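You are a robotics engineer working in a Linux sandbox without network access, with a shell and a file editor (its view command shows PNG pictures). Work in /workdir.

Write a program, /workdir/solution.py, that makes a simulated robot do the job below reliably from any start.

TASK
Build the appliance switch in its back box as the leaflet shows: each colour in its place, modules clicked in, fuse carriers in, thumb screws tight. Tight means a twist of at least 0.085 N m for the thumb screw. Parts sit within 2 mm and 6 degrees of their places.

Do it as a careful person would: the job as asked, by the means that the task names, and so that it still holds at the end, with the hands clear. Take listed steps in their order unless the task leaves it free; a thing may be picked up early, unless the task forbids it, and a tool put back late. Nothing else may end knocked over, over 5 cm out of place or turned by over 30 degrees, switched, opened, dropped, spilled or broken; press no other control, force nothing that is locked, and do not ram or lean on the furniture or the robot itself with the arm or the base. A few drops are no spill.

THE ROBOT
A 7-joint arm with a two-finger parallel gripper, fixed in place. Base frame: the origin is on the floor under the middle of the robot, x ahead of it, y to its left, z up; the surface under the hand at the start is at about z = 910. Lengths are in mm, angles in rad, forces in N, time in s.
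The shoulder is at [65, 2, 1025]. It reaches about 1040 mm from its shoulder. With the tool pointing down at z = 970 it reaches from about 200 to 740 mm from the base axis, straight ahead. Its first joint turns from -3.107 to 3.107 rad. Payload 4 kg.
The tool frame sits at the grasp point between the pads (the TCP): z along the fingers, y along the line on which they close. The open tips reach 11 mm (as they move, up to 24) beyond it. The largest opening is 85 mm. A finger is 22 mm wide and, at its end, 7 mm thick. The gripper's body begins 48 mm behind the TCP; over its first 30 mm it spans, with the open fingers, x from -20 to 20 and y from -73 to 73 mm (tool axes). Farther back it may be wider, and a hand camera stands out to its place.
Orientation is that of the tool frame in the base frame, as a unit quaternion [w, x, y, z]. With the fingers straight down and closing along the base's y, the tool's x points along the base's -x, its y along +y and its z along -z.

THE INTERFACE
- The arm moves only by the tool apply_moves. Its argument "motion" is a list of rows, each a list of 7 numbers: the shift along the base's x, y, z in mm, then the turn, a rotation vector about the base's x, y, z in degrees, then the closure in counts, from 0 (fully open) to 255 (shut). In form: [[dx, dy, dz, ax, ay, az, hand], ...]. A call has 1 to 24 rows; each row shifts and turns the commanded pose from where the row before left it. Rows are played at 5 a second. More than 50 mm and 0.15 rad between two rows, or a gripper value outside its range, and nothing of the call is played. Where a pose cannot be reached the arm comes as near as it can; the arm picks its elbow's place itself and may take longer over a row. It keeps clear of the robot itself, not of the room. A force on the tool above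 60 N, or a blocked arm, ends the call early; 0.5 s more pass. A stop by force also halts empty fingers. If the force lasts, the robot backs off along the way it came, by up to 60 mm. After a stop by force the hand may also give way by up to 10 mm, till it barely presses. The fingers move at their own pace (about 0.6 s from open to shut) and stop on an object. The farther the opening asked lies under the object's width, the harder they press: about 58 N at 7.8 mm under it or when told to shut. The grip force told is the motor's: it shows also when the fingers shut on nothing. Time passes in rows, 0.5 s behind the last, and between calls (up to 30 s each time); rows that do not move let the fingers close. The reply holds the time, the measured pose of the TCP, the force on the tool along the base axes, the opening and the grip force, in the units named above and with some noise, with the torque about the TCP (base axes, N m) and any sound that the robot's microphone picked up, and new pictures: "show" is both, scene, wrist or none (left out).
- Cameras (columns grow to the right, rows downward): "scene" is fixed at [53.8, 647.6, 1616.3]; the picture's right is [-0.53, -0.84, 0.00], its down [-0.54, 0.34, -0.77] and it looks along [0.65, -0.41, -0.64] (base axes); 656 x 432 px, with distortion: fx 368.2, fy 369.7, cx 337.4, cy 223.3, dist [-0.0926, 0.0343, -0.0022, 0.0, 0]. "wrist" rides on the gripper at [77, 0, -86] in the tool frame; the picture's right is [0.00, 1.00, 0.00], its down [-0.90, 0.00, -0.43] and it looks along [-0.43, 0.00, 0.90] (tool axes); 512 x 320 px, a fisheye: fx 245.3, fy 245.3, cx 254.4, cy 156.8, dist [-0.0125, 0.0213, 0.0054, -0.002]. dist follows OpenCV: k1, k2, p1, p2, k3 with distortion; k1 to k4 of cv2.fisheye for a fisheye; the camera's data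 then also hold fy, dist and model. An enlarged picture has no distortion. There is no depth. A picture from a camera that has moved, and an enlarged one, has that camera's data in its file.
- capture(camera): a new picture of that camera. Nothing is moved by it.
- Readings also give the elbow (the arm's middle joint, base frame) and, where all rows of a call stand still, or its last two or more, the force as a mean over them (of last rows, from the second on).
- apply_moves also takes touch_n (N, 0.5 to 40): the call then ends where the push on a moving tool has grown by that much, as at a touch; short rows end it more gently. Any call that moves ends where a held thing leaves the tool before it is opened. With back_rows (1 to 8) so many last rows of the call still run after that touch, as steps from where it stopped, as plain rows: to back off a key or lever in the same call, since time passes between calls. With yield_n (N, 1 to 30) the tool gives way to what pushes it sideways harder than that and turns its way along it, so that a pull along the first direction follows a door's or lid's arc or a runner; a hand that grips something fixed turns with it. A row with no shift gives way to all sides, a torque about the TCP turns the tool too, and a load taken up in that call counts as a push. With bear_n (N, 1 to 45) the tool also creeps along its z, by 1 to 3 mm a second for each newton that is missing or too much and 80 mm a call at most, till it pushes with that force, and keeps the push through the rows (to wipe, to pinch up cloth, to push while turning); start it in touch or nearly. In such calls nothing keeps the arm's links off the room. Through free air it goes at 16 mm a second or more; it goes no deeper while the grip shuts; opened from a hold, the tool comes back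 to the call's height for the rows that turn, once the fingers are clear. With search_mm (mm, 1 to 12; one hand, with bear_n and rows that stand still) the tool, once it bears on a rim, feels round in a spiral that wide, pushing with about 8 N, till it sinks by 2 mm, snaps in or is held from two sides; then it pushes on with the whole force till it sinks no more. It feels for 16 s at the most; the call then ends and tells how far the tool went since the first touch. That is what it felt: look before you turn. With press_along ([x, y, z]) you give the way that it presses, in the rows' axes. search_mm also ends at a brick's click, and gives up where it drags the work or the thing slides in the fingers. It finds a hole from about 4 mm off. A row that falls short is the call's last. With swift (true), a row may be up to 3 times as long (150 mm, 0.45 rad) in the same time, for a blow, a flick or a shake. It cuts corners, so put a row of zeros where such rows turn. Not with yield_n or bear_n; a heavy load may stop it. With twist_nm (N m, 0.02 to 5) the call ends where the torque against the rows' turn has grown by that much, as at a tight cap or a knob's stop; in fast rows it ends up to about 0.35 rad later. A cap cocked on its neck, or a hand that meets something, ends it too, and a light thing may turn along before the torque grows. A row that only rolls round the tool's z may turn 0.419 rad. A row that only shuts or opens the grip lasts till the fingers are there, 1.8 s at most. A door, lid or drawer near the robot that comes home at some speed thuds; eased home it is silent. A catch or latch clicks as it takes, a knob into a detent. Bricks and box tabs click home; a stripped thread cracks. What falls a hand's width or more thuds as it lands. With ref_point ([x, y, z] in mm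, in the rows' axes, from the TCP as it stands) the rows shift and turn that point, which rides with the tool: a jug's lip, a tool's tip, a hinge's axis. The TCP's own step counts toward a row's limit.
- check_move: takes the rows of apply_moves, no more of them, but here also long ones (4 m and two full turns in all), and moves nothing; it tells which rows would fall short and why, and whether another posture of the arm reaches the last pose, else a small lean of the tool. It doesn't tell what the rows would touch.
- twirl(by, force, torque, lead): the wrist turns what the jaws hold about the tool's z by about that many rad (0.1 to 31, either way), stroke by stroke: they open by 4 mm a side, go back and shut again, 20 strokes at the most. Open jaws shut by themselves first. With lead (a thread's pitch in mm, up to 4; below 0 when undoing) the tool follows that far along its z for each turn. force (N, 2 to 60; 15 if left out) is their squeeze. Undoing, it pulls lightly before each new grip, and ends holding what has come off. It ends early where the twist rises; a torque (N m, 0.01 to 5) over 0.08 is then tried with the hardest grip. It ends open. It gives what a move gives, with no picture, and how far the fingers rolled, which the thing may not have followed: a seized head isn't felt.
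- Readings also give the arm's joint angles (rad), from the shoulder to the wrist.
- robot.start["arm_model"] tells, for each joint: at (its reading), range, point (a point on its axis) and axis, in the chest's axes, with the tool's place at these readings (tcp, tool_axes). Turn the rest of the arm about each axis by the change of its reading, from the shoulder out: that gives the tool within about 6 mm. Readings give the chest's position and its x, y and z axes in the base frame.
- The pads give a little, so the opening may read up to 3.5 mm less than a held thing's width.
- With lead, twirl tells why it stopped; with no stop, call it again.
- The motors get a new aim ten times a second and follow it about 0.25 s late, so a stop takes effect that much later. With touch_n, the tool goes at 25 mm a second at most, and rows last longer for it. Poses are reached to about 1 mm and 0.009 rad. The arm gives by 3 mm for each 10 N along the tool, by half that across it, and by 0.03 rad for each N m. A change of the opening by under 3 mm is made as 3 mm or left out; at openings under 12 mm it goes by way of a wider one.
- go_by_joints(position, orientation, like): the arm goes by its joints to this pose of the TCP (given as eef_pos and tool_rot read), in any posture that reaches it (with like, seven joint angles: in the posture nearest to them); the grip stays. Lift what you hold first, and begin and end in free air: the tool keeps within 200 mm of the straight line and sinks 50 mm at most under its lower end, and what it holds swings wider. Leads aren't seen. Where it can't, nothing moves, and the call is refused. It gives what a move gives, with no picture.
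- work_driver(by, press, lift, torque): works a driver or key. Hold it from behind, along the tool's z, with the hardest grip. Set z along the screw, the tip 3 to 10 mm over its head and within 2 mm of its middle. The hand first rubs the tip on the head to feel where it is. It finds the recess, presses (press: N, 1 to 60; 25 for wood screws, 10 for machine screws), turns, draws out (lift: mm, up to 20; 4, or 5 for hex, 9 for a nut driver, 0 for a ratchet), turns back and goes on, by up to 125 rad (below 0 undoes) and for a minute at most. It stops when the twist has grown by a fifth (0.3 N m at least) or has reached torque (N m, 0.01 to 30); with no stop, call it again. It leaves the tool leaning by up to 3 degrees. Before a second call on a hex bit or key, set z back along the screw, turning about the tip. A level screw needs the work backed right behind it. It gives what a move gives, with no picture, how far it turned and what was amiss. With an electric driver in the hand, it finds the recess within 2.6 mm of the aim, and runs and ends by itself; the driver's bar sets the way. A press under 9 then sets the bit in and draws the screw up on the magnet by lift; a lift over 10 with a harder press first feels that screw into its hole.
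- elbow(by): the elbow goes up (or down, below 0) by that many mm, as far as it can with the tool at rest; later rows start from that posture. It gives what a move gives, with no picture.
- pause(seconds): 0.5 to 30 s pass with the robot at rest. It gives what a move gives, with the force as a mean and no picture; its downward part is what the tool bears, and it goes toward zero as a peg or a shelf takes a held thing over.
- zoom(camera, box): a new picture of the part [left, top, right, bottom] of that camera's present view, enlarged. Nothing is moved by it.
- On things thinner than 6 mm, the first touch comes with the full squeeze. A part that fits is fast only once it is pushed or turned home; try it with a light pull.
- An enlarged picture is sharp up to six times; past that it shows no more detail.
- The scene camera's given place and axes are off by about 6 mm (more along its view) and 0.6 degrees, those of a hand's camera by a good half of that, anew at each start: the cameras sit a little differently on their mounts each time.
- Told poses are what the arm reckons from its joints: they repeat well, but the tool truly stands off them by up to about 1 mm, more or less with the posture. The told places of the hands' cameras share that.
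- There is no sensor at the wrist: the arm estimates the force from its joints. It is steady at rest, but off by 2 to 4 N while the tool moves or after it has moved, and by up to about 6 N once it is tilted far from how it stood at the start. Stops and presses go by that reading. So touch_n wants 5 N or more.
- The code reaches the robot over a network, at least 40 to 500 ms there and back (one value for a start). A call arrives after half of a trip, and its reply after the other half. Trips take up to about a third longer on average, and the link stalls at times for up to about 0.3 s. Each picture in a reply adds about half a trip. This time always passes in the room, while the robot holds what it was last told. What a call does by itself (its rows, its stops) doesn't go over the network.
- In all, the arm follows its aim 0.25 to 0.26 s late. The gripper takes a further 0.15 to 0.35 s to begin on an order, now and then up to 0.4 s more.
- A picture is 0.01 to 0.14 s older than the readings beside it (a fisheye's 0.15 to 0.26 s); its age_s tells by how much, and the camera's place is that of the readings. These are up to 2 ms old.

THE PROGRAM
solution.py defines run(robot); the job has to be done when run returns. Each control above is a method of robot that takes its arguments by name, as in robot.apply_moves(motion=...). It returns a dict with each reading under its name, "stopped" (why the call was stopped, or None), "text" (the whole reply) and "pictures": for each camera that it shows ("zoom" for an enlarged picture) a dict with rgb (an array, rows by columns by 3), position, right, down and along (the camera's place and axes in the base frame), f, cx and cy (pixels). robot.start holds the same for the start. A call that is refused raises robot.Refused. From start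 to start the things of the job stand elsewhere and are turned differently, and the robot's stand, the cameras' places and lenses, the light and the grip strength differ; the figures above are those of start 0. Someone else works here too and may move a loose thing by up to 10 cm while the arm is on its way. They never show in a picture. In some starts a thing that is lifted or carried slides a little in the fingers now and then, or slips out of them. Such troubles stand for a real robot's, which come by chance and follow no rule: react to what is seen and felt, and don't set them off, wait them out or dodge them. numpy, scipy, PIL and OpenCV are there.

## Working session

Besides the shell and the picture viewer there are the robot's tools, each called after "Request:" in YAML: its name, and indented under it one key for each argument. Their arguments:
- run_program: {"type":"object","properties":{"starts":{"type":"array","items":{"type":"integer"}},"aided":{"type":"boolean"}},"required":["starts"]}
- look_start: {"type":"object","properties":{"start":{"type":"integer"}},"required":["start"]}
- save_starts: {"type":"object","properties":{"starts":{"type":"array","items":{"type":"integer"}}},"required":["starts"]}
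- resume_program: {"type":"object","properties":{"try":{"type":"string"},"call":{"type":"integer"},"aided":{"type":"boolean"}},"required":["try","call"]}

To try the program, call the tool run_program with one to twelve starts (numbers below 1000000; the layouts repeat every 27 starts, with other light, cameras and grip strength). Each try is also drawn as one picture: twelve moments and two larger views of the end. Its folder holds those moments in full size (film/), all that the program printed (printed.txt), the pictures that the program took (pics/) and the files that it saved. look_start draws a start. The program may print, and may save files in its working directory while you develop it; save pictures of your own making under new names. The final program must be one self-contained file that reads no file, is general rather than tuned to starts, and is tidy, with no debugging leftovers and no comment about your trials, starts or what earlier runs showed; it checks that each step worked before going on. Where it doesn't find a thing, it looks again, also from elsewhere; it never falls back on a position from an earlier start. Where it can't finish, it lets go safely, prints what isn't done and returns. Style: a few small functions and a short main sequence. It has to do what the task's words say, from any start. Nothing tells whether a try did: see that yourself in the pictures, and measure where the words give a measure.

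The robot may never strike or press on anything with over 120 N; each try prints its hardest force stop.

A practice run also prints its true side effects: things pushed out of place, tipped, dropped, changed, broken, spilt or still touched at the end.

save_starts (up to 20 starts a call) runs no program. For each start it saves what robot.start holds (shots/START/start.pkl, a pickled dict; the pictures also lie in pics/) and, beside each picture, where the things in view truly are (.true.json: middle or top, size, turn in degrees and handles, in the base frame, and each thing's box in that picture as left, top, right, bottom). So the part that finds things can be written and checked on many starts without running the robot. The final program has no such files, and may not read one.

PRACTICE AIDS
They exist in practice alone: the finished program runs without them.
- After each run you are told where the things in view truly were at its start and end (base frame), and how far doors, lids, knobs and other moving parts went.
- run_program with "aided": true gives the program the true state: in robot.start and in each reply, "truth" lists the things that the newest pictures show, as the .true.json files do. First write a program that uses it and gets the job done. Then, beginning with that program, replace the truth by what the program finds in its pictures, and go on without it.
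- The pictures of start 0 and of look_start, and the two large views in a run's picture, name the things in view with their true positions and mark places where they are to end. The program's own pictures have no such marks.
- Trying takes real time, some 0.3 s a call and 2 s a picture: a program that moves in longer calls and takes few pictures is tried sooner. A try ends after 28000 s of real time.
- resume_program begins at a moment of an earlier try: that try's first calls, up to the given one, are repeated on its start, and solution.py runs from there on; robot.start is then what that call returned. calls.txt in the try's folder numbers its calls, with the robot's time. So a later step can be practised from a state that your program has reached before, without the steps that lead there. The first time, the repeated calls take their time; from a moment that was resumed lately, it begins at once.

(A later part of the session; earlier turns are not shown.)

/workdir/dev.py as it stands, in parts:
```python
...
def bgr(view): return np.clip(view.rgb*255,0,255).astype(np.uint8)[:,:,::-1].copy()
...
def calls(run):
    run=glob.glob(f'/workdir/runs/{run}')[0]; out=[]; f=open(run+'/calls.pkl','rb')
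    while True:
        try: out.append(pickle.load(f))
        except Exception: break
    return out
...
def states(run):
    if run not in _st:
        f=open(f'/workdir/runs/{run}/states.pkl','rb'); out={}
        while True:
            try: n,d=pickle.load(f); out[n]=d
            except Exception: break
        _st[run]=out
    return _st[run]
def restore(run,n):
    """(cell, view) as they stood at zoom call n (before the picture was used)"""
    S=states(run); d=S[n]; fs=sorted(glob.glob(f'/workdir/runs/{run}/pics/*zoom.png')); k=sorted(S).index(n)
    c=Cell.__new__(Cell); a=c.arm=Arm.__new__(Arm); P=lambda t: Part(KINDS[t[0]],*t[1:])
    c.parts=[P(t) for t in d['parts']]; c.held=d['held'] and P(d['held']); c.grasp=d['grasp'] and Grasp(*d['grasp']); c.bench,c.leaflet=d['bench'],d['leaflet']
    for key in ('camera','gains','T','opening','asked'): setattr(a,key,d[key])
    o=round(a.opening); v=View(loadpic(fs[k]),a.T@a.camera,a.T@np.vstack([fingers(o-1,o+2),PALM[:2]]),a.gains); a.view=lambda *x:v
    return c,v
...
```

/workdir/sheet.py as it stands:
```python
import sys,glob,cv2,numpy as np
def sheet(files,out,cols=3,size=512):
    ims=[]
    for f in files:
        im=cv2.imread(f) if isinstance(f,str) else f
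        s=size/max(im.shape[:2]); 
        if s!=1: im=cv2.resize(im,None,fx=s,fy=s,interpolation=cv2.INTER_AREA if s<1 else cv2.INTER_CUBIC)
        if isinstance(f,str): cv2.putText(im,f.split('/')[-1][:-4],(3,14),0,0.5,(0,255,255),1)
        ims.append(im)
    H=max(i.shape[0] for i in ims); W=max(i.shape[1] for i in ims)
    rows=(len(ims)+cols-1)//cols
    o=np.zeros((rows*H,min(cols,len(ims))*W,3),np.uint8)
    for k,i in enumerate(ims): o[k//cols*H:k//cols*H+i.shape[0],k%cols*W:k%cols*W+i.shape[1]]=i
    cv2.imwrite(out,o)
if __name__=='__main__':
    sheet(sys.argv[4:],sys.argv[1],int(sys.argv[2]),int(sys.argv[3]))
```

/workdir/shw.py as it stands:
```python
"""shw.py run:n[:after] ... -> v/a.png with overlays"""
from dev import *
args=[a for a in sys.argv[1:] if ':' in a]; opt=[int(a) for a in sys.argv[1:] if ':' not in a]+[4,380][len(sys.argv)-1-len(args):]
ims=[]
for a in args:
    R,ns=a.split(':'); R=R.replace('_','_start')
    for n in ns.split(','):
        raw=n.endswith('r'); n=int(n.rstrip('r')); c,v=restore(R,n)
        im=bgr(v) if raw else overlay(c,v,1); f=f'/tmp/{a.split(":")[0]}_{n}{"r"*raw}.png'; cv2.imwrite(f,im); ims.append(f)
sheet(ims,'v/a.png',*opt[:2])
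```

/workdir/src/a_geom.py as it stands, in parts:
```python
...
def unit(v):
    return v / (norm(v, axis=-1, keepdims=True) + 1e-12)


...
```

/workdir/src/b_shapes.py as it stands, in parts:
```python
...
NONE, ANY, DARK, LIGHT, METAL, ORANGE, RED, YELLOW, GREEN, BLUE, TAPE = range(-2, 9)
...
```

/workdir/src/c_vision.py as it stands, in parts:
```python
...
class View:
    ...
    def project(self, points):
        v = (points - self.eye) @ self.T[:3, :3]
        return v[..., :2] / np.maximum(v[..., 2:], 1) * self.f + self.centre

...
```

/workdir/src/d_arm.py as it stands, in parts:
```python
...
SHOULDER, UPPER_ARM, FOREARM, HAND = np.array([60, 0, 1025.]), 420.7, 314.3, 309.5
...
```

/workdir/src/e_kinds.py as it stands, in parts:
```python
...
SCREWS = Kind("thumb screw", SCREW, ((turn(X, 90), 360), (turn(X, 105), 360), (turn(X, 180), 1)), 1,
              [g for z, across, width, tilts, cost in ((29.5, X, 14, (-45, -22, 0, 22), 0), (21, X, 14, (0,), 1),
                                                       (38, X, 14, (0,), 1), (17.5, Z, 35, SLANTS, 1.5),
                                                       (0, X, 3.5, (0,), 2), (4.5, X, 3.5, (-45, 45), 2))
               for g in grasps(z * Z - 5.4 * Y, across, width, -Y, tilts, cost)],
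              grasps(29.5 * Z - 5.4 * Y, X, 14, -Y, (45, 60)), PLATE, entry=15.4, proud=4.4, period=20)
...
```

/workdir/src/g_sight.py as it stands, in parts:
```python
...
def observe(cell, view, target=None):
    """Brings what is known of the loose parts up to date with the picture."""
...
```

```bash
cd /workdir && awk -F'[][ ]' '$2>=163 && $2<=170' runs/018_start1/log.txt | cut -c1-220; echo; awk -F'[][ ]' '$2>=233 && $2<=340' runs/018_start8/log.txt | grep -E "plan|take|TROUBLE|green|put down" | cut -c1-200 | head -36; echo; grep -vE "\]    \." runs/018_start8/log.txt | awk -F'[][ ]' '$2>=40 && $2<=100' | grep -E "plan|take|TROUBLE|screw|put down|plate"| cut -c1-200 | head -30
```

```text
[163 323s]    . ('apply_moves', {'touch_n': 6}, 2) [609.4, 141.7, 994.9] F [-0.2, 0.5, 1.0] op 31.9 q3 0.28 
[163 323s] touch 6.91 [-0.3  -0.23 -6.9   0.07  0.04 -0.12]
[164 325s]    . ('apply_moves', {'bear_n': 12, 'press_along': [0, 0, -1]}, 5) [609.2, 141.6, 994.5] F [-2.3, -0.8, 12.0] op 31.9 q3 0.28 
[164 325s] bore 6.51
[165 328s]    . ('apply_moves', {'bear_n': 40, 'press_along': [0, 0, -1]}, 12) [609.5, 141.7, 986.9] F [-8.3, -1.8, 40.0] op 31.9 q3 0.28 heard: snap
[165 328s] pushed -1.09 [-0.22 -0.34  1.1   1.28 -0.53 -0.12] True
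[166 330s]    . ('apply_moves', {'bear_n': 2, 'press_along': [0, 0, -1]}, 5) [609.6, 141.8, 986.9] F [1.3, -0.2, 2.5] op 31.9 q3 0.28 
[166 330s] off middle [-0.32  1.07 -1.28]
[167 330s]    . ('apply_moves', {}, 1) [609.6, 141.8, 986.9] F [3.5, 0.6, 2.3] op 31.9 q3 0.28 
[167 330s] off middle [-0.32  1.07 -1.28]
[168 331s]    . ('apply_moves', {}, 1) [609.6, 141.8, 986.9] F [5.9, 1.4, 1.9] op 31.9 q3 0.28 
[168 331s] off middle [-0.25  1.07 -1.28]
[169 333s]    . ('apply_moves', {}, 1) [609.5, 141.9, 986.9] F [-0.2, 0.3, 1.0] op 36.7 q3 0.28 
[170 335s]    . ('apply_moves', {}, 4) [606.2, 140.3, 1045.6] F [-2.1, 0.8, -1.9] op 36.7 q3 0.29 

[234 417s]   seen green switch [-246.7   58.6   12. ] up [ 1.  -0.   0.1] m 0.67 s 0.88 (1.0, 24) | green  err [ 0.6 -0.  -0.5]
[236 421s] take green switch 42 left 3.03 [-0.01  0.21 -3.02 -0.37  0.02 -0.04]
[238 424s] TROUBLE the green switch could not be gripped 
[242 432s]   seen green switch [-247.3   58.5   12.1] up [ 1.  -0.   0.1] m 0.75 s 0.81 (0.87, 160) | green  err [ 0.4  0.6 -0.5]
[244 435s]   seen green switch [-247.    58.1   12.1] up [ 1.  -0.   0.1] m 0.56 s 0.70 (0.39, 192) | green  err [ 0.1  0.3 -0.5]
[246 438s]   seen green switch [-246.9   58.4   12. ] up [ 1.  -0.   0.1] m 0.66 s 0.89 (0.67, 98) | green  err [ 0.3  0.1 -0.6]
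[248 442s]   seen green switch [-247.2   58.5   11.9] up [ 1.  -0.   0.1] m 0.66 s 0.74 (1.0, 24) | green  err [ 0.4  0.4 -0.7]
[248 442s] plan green switch [(0, 221, 3.4), (108, 221, 2.7), (108, 40, 1.5), (19, 40, 1.5), (19, 1, 1.2), (1, 1, 2.3)] 1003
[251 451s]   seen green switch [-246.9   58.4   12.1] up [ 1.  -0.   0.1] m 0.66 s 0.87 (1.0, 24) | green  err [ 0.3  0.2 -0.4]
[253 455s] take green switch 42 left 2.93 [ 0.26  0.48 -2.87 -0.   -0.11  0.18]
[256 459s] TROUBLE the green switch could not be gripped 
[259 464s]   seen green switch [-247.6   59.    12. ] up [ 1.  -0.   0.1] m 0.67 s 0.82 (0.95, 160) | green  err [-0.   0.8 -0.5]
[261 467s]   seen green switch [-248.2   59.    12.1] up [ 1.  -0.   0.1] m 0.59 s 0.76 (0.37, 192) | green  err [-0.   1.5 -0.4]
[263 471s]   seen green switch [-247.4   58.9   12. ] up [ 1.  -0.   0.1] m 0.66 s 0.87 (0.71, 75) | green  err [-0.1  0.6 -0.5]
[265 474s]   seen green switch [-247.9   59.3   12.1] up [ 1.  -0.   0.1] m 0.64 s 0.77 (0.57, 48) | green  err [ 0.3  1.2 -0.5]
[265 474s] plan green switch [(0, 221, 3.4), (84, 221, 2.7), (84, 40, 1.5), (19, 40, 1.5), (19, 1, 1.2), (1, 1, 2.3)] 990
[268 483s]   seen green switch [-247.7   59.    12. ] up [ 1.  -0.   0.1] m 0.65 s 0.85 (1.0, 24) | green  err [-0.1  1.  -0.6]
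[270 487s] take green switch 42 left 3.08 [-0.32  0.31 -3.05 -0.06 -0.08 -0.12]
[272 489s] TROUBLE the green switch could not be gripped 
[275 495s]   seen green switch [-247.9   59.    11.9] up [ 1.  -0.   0.1] m 0.75 s 0.81 (0.91, 160) | green  err [-0.   1.1 -0.7]
[277 498s]   seen green switch [-248.3   58.9   12. ] up [ 1.  -0.   0.1] m 0.60 s 0.75 (0.37, 192) | green  err [-0.2  1.6 -0.5]
[279 501s]   seen green switch [-247.2   59.2   12. ] up [ 1.  -0.   0.1] m 0.66 s 0.87 (0.72, 75) | green  err [ 0.1  0.4 -0.6]
[281 504s]   seen green switch [-247.8   59.5   12.1] up [ 1.  -0.   0.1] m 0.64 s 0.76 (0.57, 48) | green  err [ 0.5  1.  -0.5]
[281 504s] plan green switch [(0, 221, 3.4), (84, 221, 2.7), (84, 40, 1.5), (19, 40, 1.5), (19, 1, 1.2), (1, 1, 2.3)] 995
[284 513s]   seen green switch [-247.7   59.1   12.1] up [ 1.  -0.   0.1] m 0.64 s 0.86 (1.0, 24) | green  err [ 0.   1.  -0.5]
[286 517s] take green switch 42 left 2.89 [-0.09  0.36 -2.86 -0.02 -0.14 -0.17]
[289 521s] TROUBLE the green switch could not be gripped 
[292 527s]   seen green switch [-252.5   62.1   12.1] up [ 1.  -0.   0.1] m 0.74 s 0.83 (0.91, 168) | green  err [ 0.1  0.7 -0.5]
[294 530s]   seen green switch [-252.6   61.9   12.1] up [ 1.  -0.   0.1] m 0.63 s 0.75 (0.38, 192) | green  err [-0.2  0.9 -0.4]
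[296 533s]   seen green switch [-252.3   61.8   11.9] up [1.  0.  0.1] m 0.65 s 0.87 (0.78, 64) | green  err [-0.2  0.6 -0.7]
[298 536s]   seen green switch [-252.6   62.5   12. ] up [ 1.  -0.   0.1] m 0.62 s 0.79 (0.78, 32) | green  err [ 0.4  0.8 -0.6]
[298 536s] plan green switch [(0, 221, 3.5), (84, 221, 2.7), (84, 40, 1.5), (19, 40, 1.5), (19, 1, 1.2), (1, 1, 2.3)] 1002
[301 546s]   seen green switch [-252.3   61.8   11.8] up [ 1.  -0.   0.1] m 0.63 s 0.86 (1.0, 24) | green  err [-0.2  0.5 -0.7]
[303 550s] take green switch 42 left 3.39 [ 0.41  0.25 -3.35  0.01  0.17  0.  ]
[305 552s] TROUBLE the green switch could not be gripped 
[308 558s]   seen green switch [-252.3   62.2   11.9] up [ 1.  -0.   0.1] m 0.74 s 0.81 (0.9, 168) | green  err [ 0.2  0.6 -0.7]

[40 68s]   gone thumb screw [127.7 133.5  11.3] up [-0.   1.  -0.3] m 0.25 s 0.21  | thumb  err [51.2  4.4 -0.3]
[46 77s]   seen thumb screw [131.1  83.   11.3] up [-0.   1.  -0.3] m 0.49 s 0.64  | thumb  err [ 0.7  1.1 -0.2]
[48 80s]   gone thumb screw [144.5 -59.7  11.3] up [ 0.   1.  -0.3] m 0.27 s 0.21  | thumb  err [-142.1  -11.9   -0.2]
[50 82s]   seen thumb screw [132.6  83.3  11.4] up [-0.   1.  -0.3] m 0.33 s 0.66  | thumb  err [ 1.1 -0.4 -0.2]
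[52 85s]   seen thumb screw [290.  140.6   7.1] up [0. 1. 0.] m 0.62 s 0.64  | thumb  err [  57.8 -158.    -4.4]
[60 97s] plan grid frame [(0, 103, 1.3), (5, 103, 1.8), (5, 1, 1.3), (2, 1, 1.4)] 39
[62 100s]   seen thumb screw [131.   83.   11.5] up [-0.   1.  -0.3] m 0.45 s 0.58  | thumb  err [ 0.7  1.2 -0. ]
[62 100s] plan thumb screw [(0, 37, 3.9), (56, 37, 3.5)] 26
[64 103s]   seen thumb screw [131.7  82.5  11.5] up [-0.   1.  -0.3] m 0.45 s 0.64  | thumb  err [ 0.2  0.5 -0.1]
[66 107s] take thumb screw 3.5 left 0.2 [-0.06  0.18 -0.06 -0.18 -0.21  0.23]
[70 115s] put down thumb screw -1.27 [-115.13  131.2     7.07   52.26   90.86   90.85]
[72 117s] plan grid frame [(0, 2, 1.8), (1, 2, 1.4)] 6
[77 129s] take grid frame 61 left 0.91 [-0.34  0.59  0.61  0.17 -0.14  0.18]
[90 149s] plan grid frame [(0, 1, 1.3), (2, 1, 1.4)] 12
[94 159s] take grid frame 61 left 0.89 [-0.44  0.08 -0.77 -0.11 -0.06  0.02]
```

```bash
cd /workdir && python3 shw.py 018_8:251,246,248,74,92,90,77,94 4 400 2>&1 | tail -1; python3 - <<'E'
from dev import *
print(sorted(states('018_start8'))[:50])
for n,name,kw,r in calls('018_start8'):
    if 249<=n<=256 and name!='zoom': print(n,kw.get('touch_n'),len(kw['motion']),r['eef_pos'],r['wrist_force'],r['opening'],r['stopped'])
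last=None
for n,name,kw,r in calls('018_start8'):
    for t in r.get('truth') or []:
        if t['name']=='face plate' and (t['centre'],t['yaw'])!=last: last=(t['centre'],t['yaw']); print(n,t['centre'],t['yaw'],t.get('tilt'))
E
```

```text
KeyError: 74
[4, 6, 8, 10, 12, 14, 16, 18, 20, 22, 24, 26, 28, 30, 32, 34, 36, 38, 40, 42, 44, 46, 48, 50, 52, 54, 56, 58, 60, 62, 64, 75, 81, 90, 92, 98, 106, 108, 117, 119, 121, 123, 125, 127, 129, 132, 134, 144, 151, 162]
249 None 24 [622.3, 246.9, 1008.7] [0.0, -1.1, -0.2] 55.3 None
250 None 5 [630.9, 249.4, 1011.8] [-0.2, -0.5, 0.7] 55.3 None
252 None 2 [632.6, 248.5, 991.9] [1.4, -0.7, 1.4] 55.3 None
253 7 2 [637.1, 247.6, 955.2] [-0.1, 0.1, 5.0] 55.3 None
254 None 1 [637.7, 247.0, 959.1] [-0.4, -1.8, 7.6] 31.1 None
255 None 1 [637.7, 246.9, 959.0] [0.4, -1.2, 0.7] 51.1 None
256 None 4 [630.6, 249.7, 1013.1] [1.0, -1.1, -3.0] 51.1 None
0 [543.0, -285.0, 936.0] -90.0 0
96 [544.0, -286.0, 938.0] -91.0 1
```

```bash
cd /workdir && python3 shw.py 018_8:251,251r,246,248,75,92,92r,106 4 400 2>&1 | tail -1;  awk -F'[][ ]' '$2>=90 && $2<=98' runs/018_start8/log.txt | cut -c1-200
```

```text
[90 149s] stands grid frame [-0.04 -0.13  0.15 -0.08 -0.37  0.28] 0.76
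[90 149s] plan grid frame [(0, 1, 1.3), (2, 1, 1.4)] 12
[91 154s]    . ('apply_moves', {}, 16) [549.2, -144.4, 989.8] F [2.4, -0.3, 1.6] op 74.3 q3 0.78 
[92 154s]   seen grid frame [165.3 -36.1   3.1] up [0. 0. 1.] m 0.33 s 0.90  | grid f err [ 0.5  0.2 -0.5]
[93 157s]    . ('apply_moves', {}, 3) [546.9, -151.3, 970.5] F [-0.3, -0.5, 1.6] op 74.3 q3 0.78 
[94 159s]    . ('apply_moves', {'touch_n': 7}, 2) [542.5, -161.9, 933.0] F [0.9, 0.6, 2.8] op 74.3 q3 0.76 
[94 159s] take grid frame 61 left 0.89 [-0.44  0.08 -0.77 -0.11 -0.06  0.02]
[95 160s]    . ('apply_moves', {}, 1) [542.8, -161.9, 933.1] F [0.9, 0.2, 2.2] op 60.8 q3 0.76 
[96 162s]    . ('apply_moves', {}, 5) [543.1, -163.0, 977.3] F [1.4, -0.6, -0.8] op 60.8 q3 0.78 
[97 167s]    . ('apply_moves', {}, 22) [544.6, 0.4, 1002.6] F [2.1, -0.8, 1.3] op 60.8 q3 0.23 
[98 167s] in hand [ 0.5  -0.15 -0.1 ] [-0.12  0.35 -0.01] 0.85
[98 167s] host [ 0.11 -0.11 -0.18  0.    0.01  0.02] 0.69
```

View /workdir/v/a.png

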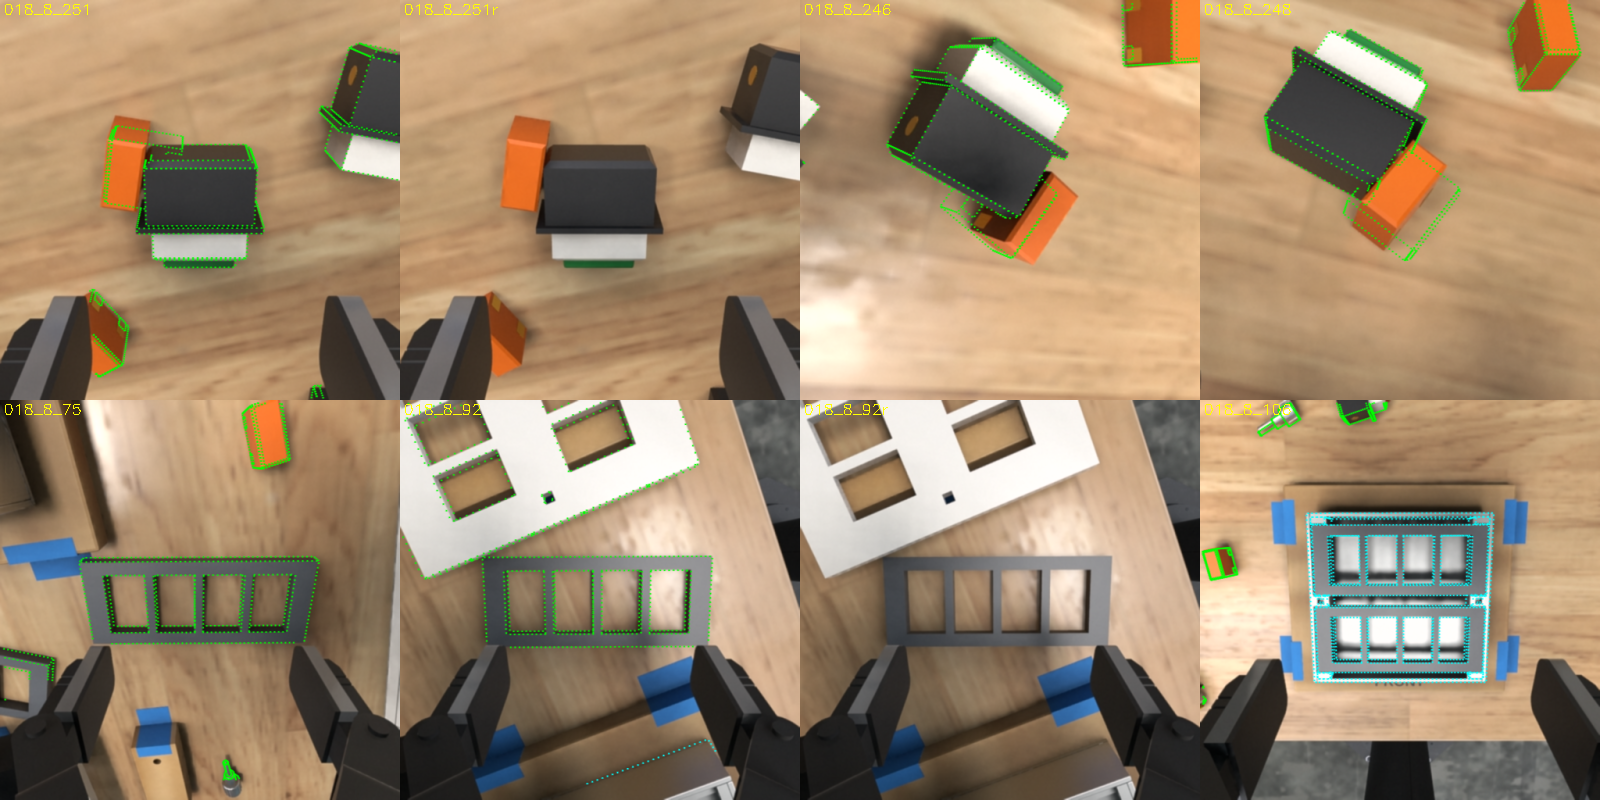

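```bash
cd /workdir && cat > /tmp/t3.py <<'E'
from dev import *
rows=[]
for R in sorted(glob.glob('runs/01[678]_start*')):
    C=[c for c in calls(R[5:]) if c[1]!='zoom']
    for i,(n,name,kw,r) in enumerate(C):
        if kw.get('bear_n')==40 and 'snap' in r['text']:
            j=i
            while 'touch_n' not in C[j][2]: j-=1
            p=np.array(r['eef_pos']); u=unit(np.r_[(p-SHOULDER)[:2],0]); w=np.cross(Z,u); f=lambda v:[np.dot(v,u),np.dot(v,w)]
            P=lambda k:np.array(C[k][3]['eef_pos'])
            rows.append([norm((p-SHOULDER)[:2]),*f(P(j)-P(j-1)),*f(P(i-1)-P(j)),*f(p-P(i-1)),*f(P(i+1)-p),*f(r['wrist_force']),*f(C[i+1][3]['wrist_force'])])
rows=np.array(rows); print('r | pre->touch | touch->bore | bore->pushed | relax | F pushed | F relaxed')
for lo,hi in((300,430),(430,480),(480,530),(530,700)):
    m=(rows[:,0]>lo)&(rows[:,0]<=hi); print(m.sum(),rows[m].mean(0).round(1),'sd',rows[m].std(0).round(1)[1:])
E
./rx /tmp/t3.py
```

```text
r | pre->touch | touch->bore | bore->pushed | relax | F pushed | F relaxed
8 [404.2   0.5  -0.1   0.1  -0.    0.1   0.    0.1   0.   -7.7   0.5   1.4   0.2] sd [0.3 0.6 0.6 0.1 0.1 0.1 0.  0.  1.4 2.  1.9 2.1]
18 [464.8  -0.   -0.1   0.2  -0.3   0.3  -0.    0.    0.   -8.4   0.3   0.9  -0.8] sd [0.4 0.6 0.5 0.8 0.3 0.5 0.  0.1 1.5 1.4 1.8 1.9]
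13 [507.3   0.4   0.1   0.   -0.    0.1  -0.1   0.    0.   -9.2   1.1  -0.5   0.5] sd [0.5 0.3 0.2 0.2 0.3 0.2 0.  0.  2.  1.5 2.5 1.6]
11 [549.7   0.3  -0.1   0.3  -0.1   0.1   0.    0.1   0.   -9.2   0.4  -0.1  -0.3] sd [0.4 0.6 0.4 0.2 0.4 0.2 0.1 0.  1.7 1.5 2.3 1.4]
```

```bash
cd /workdir && grep -E "screw" runs/018_start2/log.txt | grep -v "\]    \." | cut -c1-150 | head -14; for s in 1 5; do grep -E "screw" runs/018_start$s/log.txt | grep -v "\]    \." | grep -E "new|gone" | cut -c1-120 | head -8; done;  grep -E "carrier \[-2[2-6][0-9]" runs/018_start8/log.txt | cut -c1-190 | head -12
```

```text
[19 41s]   new thumb screw [ 25.  164.8  11.4] up [ 0.   1.  -0.3] m 0.54 s 0.43  | thumb  err [296.  228.2   4.5]
[19 41s]   new thumb screw [177.  144.3  11.4] up [ 0.   1.  -0.3] m 0.40 s 0.35  | thumb  err [274.2  76.3   4.5]
[21 46s]   seen thumb screw [ 28.3 165.7  11.4] up [ 0.   1.  -0.3] m 0.39 s 0.62  | thumb  err [296.8 224.8   4.5]
[21 46s]   seen thumb screw [176.6 144.5  11.4] up [-0.   1.  -0.3] m 0.35 s 0.35  | thumb  err [274.4  76.7   4.4]
[21 46s]   new thumb screw [154.5  23.1  11.3] up [-0.   1.  -0.3] m 0.41 s 0.44  | thumb  err [153.1  99.9   4.4]
[21 46s]   new thumb screw [147.5   0.8   7.1] up [-0.  1.  0.] m 0.33 s 0.43  | thumb  err [130.9 107.1   0.1]
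[25 53s]   gone thumb screw [176.6 144.5  11.4] up [-0.   1.  -0.3] m 0.23 s 0.30  | thumb  err [274.4  76.7   4.4]
[27 58s]   seen thumb screw [159.6  19.2  11.3] up [ 0.   1.  -0.3] m 0.41 s 0.35  | thumb  err [149.3  94.8   4.4]
[27 58s]   seen thumb screw [147.4  -1.2   7. ] up [ 0.  1. -0.] m 0.38 s 0.35  | thumb  err [128.9 107.1   0.1]
[27 58s]   new thumb screw [ 254.6 -129.5    7.1] up [0. 1. 0.] m 0.50 s 0.63  | thumb  err [-0.3  1.   0.1]
[27 58s]   new thumb screw [147.9 -27.9  11.4] up [ 0.   1.  -0.3] m 0.41 s 0.46  | thumb  err [102.2 106.9   4.4]
[29 62s]   gone thumb screw [ 28.3 165.7  11.4] up [ 0.   1.  -0.3] m 0.10 s 0.42  | thumb  err [296.8 224.8   4.5]
[29 62s]   gone thumb screw [159.6  19.2  11.3] up [ 0.   1.  -0.3] m 0.45 s 0.27  | thumb  err [149.3  94.8   4.4]
[29 62s]   gone thumb screw [147.4  -1.2   7. ] up [ 0.  1. -0.] m 0.39 s 0.33  | thumb  err [128.9 107.1   0.1]
[19 38s]   new thumb screw [108.   62.    7.1] up [-0.  1. -0.] m 0.35 s 0.41  | thumb  err [-59.3 249.    1.1]
[29 57s]   gone thumb screw [108.   62.    7.1] up [-0.  1. -0.] m 0.22 s 0.31  | thumb  err [-59.3 249.    1.1]
[29 57s]   new thumb screw [153.6  17.7   6.9] up [ 0.  1. -0.] m 0.40 s 0.39  | thumb  err [-103.7  203.5    1. ]
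[29 57s]   new thumb screw [  69.  -121.    11.4] up [ 0.   1.  -0.3] m 0.52 s 0.45  | thumb  err [-242.2  288.4    5.4]
[31 62s]   gone thumb screw [153.6  17.7   6.9] up [ 0.  1. -0.] m 0.29 s 0.34  | thumb  err [-103.7  203.5    1. ]
[31 62s]   new thumb screw [354.9 120.6   7. ] up [-0.  1.  0.] m 0.31 s 0.64  | thumb  err [-1.2  2.   1. ]
[35 69s]   new thumb screw [154.4  77.    7. ] up [-0.  1.  0.] m 0.46 s 0.36  | thumb  err [-44.5 202.6   1.1]
[35 69s]   new thumb screw [118.9 173.    7.1] up [-0.  1.  0.] m 0.37 s 0.43  | thumb  err [ 51.7 237.8   1.1]
[18 37s]   new thumb screw [ 86.8 153.7  11.3] up [ 0.   1.  -0.3] m 0.52 s 0.53  | thumb  err [0.1 2.7 4.4]
[18 37s]   new thumb screw [-122.9   85.1   11.3] up [ 0.   1.  -0.3] m 0.44 s 0.36  | thumb  err [-67.5 212.7   4.5]
[20 41s]   gone thumb screw [-122.9   85.1   11.3] up [ 0.   1.  -0.3] m 0.26 s 0.24  | thumb  err [-67.5 212.7   4.5]
[28 58s]   new thumb screw [151.3 -41.4  11.3] up [ 0.   1.  -0.3] m 0.61 s 0.51  | thumb  err [-195.3  -60.8    4.4]
[30 63s]   new thumb screw [235.  172.2  11.3] up [ 0.   1.  -0.3] m 0.42 s 0.41  | thumb  err [  17.9 -145.6    4.5]
[30 63s]   new thumb screw [206.6 192.1  11.3] up [ 0.   1.  -0.3] m 0.36 s 0.36  | thumb  err [  37.9 -117.3    4.4]
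[32 69s]   gone thumb screw [206.6 192.1  11.3] up [ 0.   1.  -0.3] m 0.34 s 0.32  | thumb  err [  37.9 -117.3    4.4]
[32 69s]   new thumb screw [233.4 219.1  11.3] up [-0.   1.  -0.3] m 0.44 s 0.47  | thumb  err [  64.7 -144.3    4.4]
[175 303s]   new fuse carrier [-229.1   37.9    6.2] up [-1.  0. -0.] m 0.68 s 0.48 ([0.05, 0.0], 0.75) | fuse c err [ 2.8  3.5 -5.4]
[177 307s]   seen fuse carrier [-230.9   38.     6.2] up [-1.  0.  0.] m 0.43 s 0.68 ([-0.06, -0.22], 1.0) | fuse c err [ 2.9  5.2 -5.3]
[179 310s]   seen fuse carrier [-231.7   37.3    6.2] up [-1.  0.  0.] m 0.36 s 0.49 ([-0.38, -0.08], 0.86) | fuse c err [ 2.2  6.1 -5.3]
[181 313s]   seen fuse carrier [-223.8   35.7    6.3] up [-1.  0.  0.] m 0.40 s 0.56 ([-0.29, -0.23], 0.85) | fuse c err [ 0.6 -1.8 -5.3]
[183 316s]   seen fuse carrier [-229.5   40.6    6.2] up [-1.  0. -0.] m 0.42 s 0.55 ([-0.3, -0.33], 0.92) | fuse c err [ 5.5  3.8 -5.3]
[185 320s]   seen fuse carrier [-231.3   38.6    6.3] up [-1.  0. -0.] m 0.41 s 0.66 ([-0.11, -0.27], 1.0) | fuse c err [ 3.5  5.6 -5.3]
[187 323s]   seen fuse carrier [-233.4   35.2    6.3] up [-1.  0. -0.] m 0.39 s 0.52 ([-0.11, -0.2], 0.85) | fuse c err [ 0.1  7.7 -5.2]
[189 327s]   seen fuse carrier [-224.1   35.9    6.4] up [-1.  0. -0.] m 0.28 s 0.55 ([-0.21, -0.19], 0.85) | fuse c err [ 0.8 -1.5 -5.1]
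[191 330s]   seen fuse carrier [-229.8   41.3    6.4] up [-1.  0. -0.] m 0.41 s 0.55 ([-0.33, -0.32], 0.92) | fuse c err [ 6.1  4.1 -5.2]
[242 432s]   seen fuse carrier [-233.    39.6    6.4] up [-1.  0. -0.] m 0.49 s 0.63 ([-0.14, -0.23], 1.0) | fuse c err [ 3.5  5.3 -5.1]
[244 435s]   seen fuse carrier [-233.1   38.1    6.5] up [-1.  0. -0.] m 0.42 s 0.50 ([-0.32, -0.05], 0.86) | fuse c err [ 2.   5.4 -5.1]
[246 438s]   seen fuse carrier [-225.8   36.9    6.5] up [-1.  0. -0.] m 0.44 s 0.55 ([-0.32, -0.21], 0.85) | fuse c err [ 0.8 -1.9 -5.1]
```

```bash
cd /workdir && cat > /tmp/t4.py <<'E'
from dev import *
import dev
G=dev.__dict__
# crops of every new screw in the first surveys
tiles=[]
for R in ['018_start1','018_start2','018_start5','018_start8']:
  S=states(R)
  for n in sorted(S):
    if not 16<n<42: continue
    c,v=restore(R,n); old=set(map(id,c.parts)); raw=bgr(v); met=v.paints[...,METAL].copy()
    if not c.parts: continue
    observe(c,v)
    for p in c.parts:
        if p.kind is SCREWS and id(p) not in old:
            u=v.project(p.middle); cut=lambda im:cv2.resize(cv2.getRectSubPix(im,(48,48),tuple(map(float,u))),(110,110),interpolation=cv2.INTER_CUBIC)
            t=np.vstack([cut(raw),cv2.cvtColor(cut(np.uint8(met*255)),cv2.COLOR_GRAY2BGR)]); cv2.putText(t,f'{R[-1]}:{n} {p.match:.2f} {p.support:.2f}'.replace('0.','.'),(1,10),0,.36,(0,0,255),1); tiles.append(t)
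while len(tiles)%14: tiles.append(0*tiles[0])
cv2.imwrite('v/a.png',np.vstack([np.hstack(tiles[i:i+14]) for i in range(0,len(tiles),14)]))
E
./rx /tmp/t4.py
```

```text
(no output)
```

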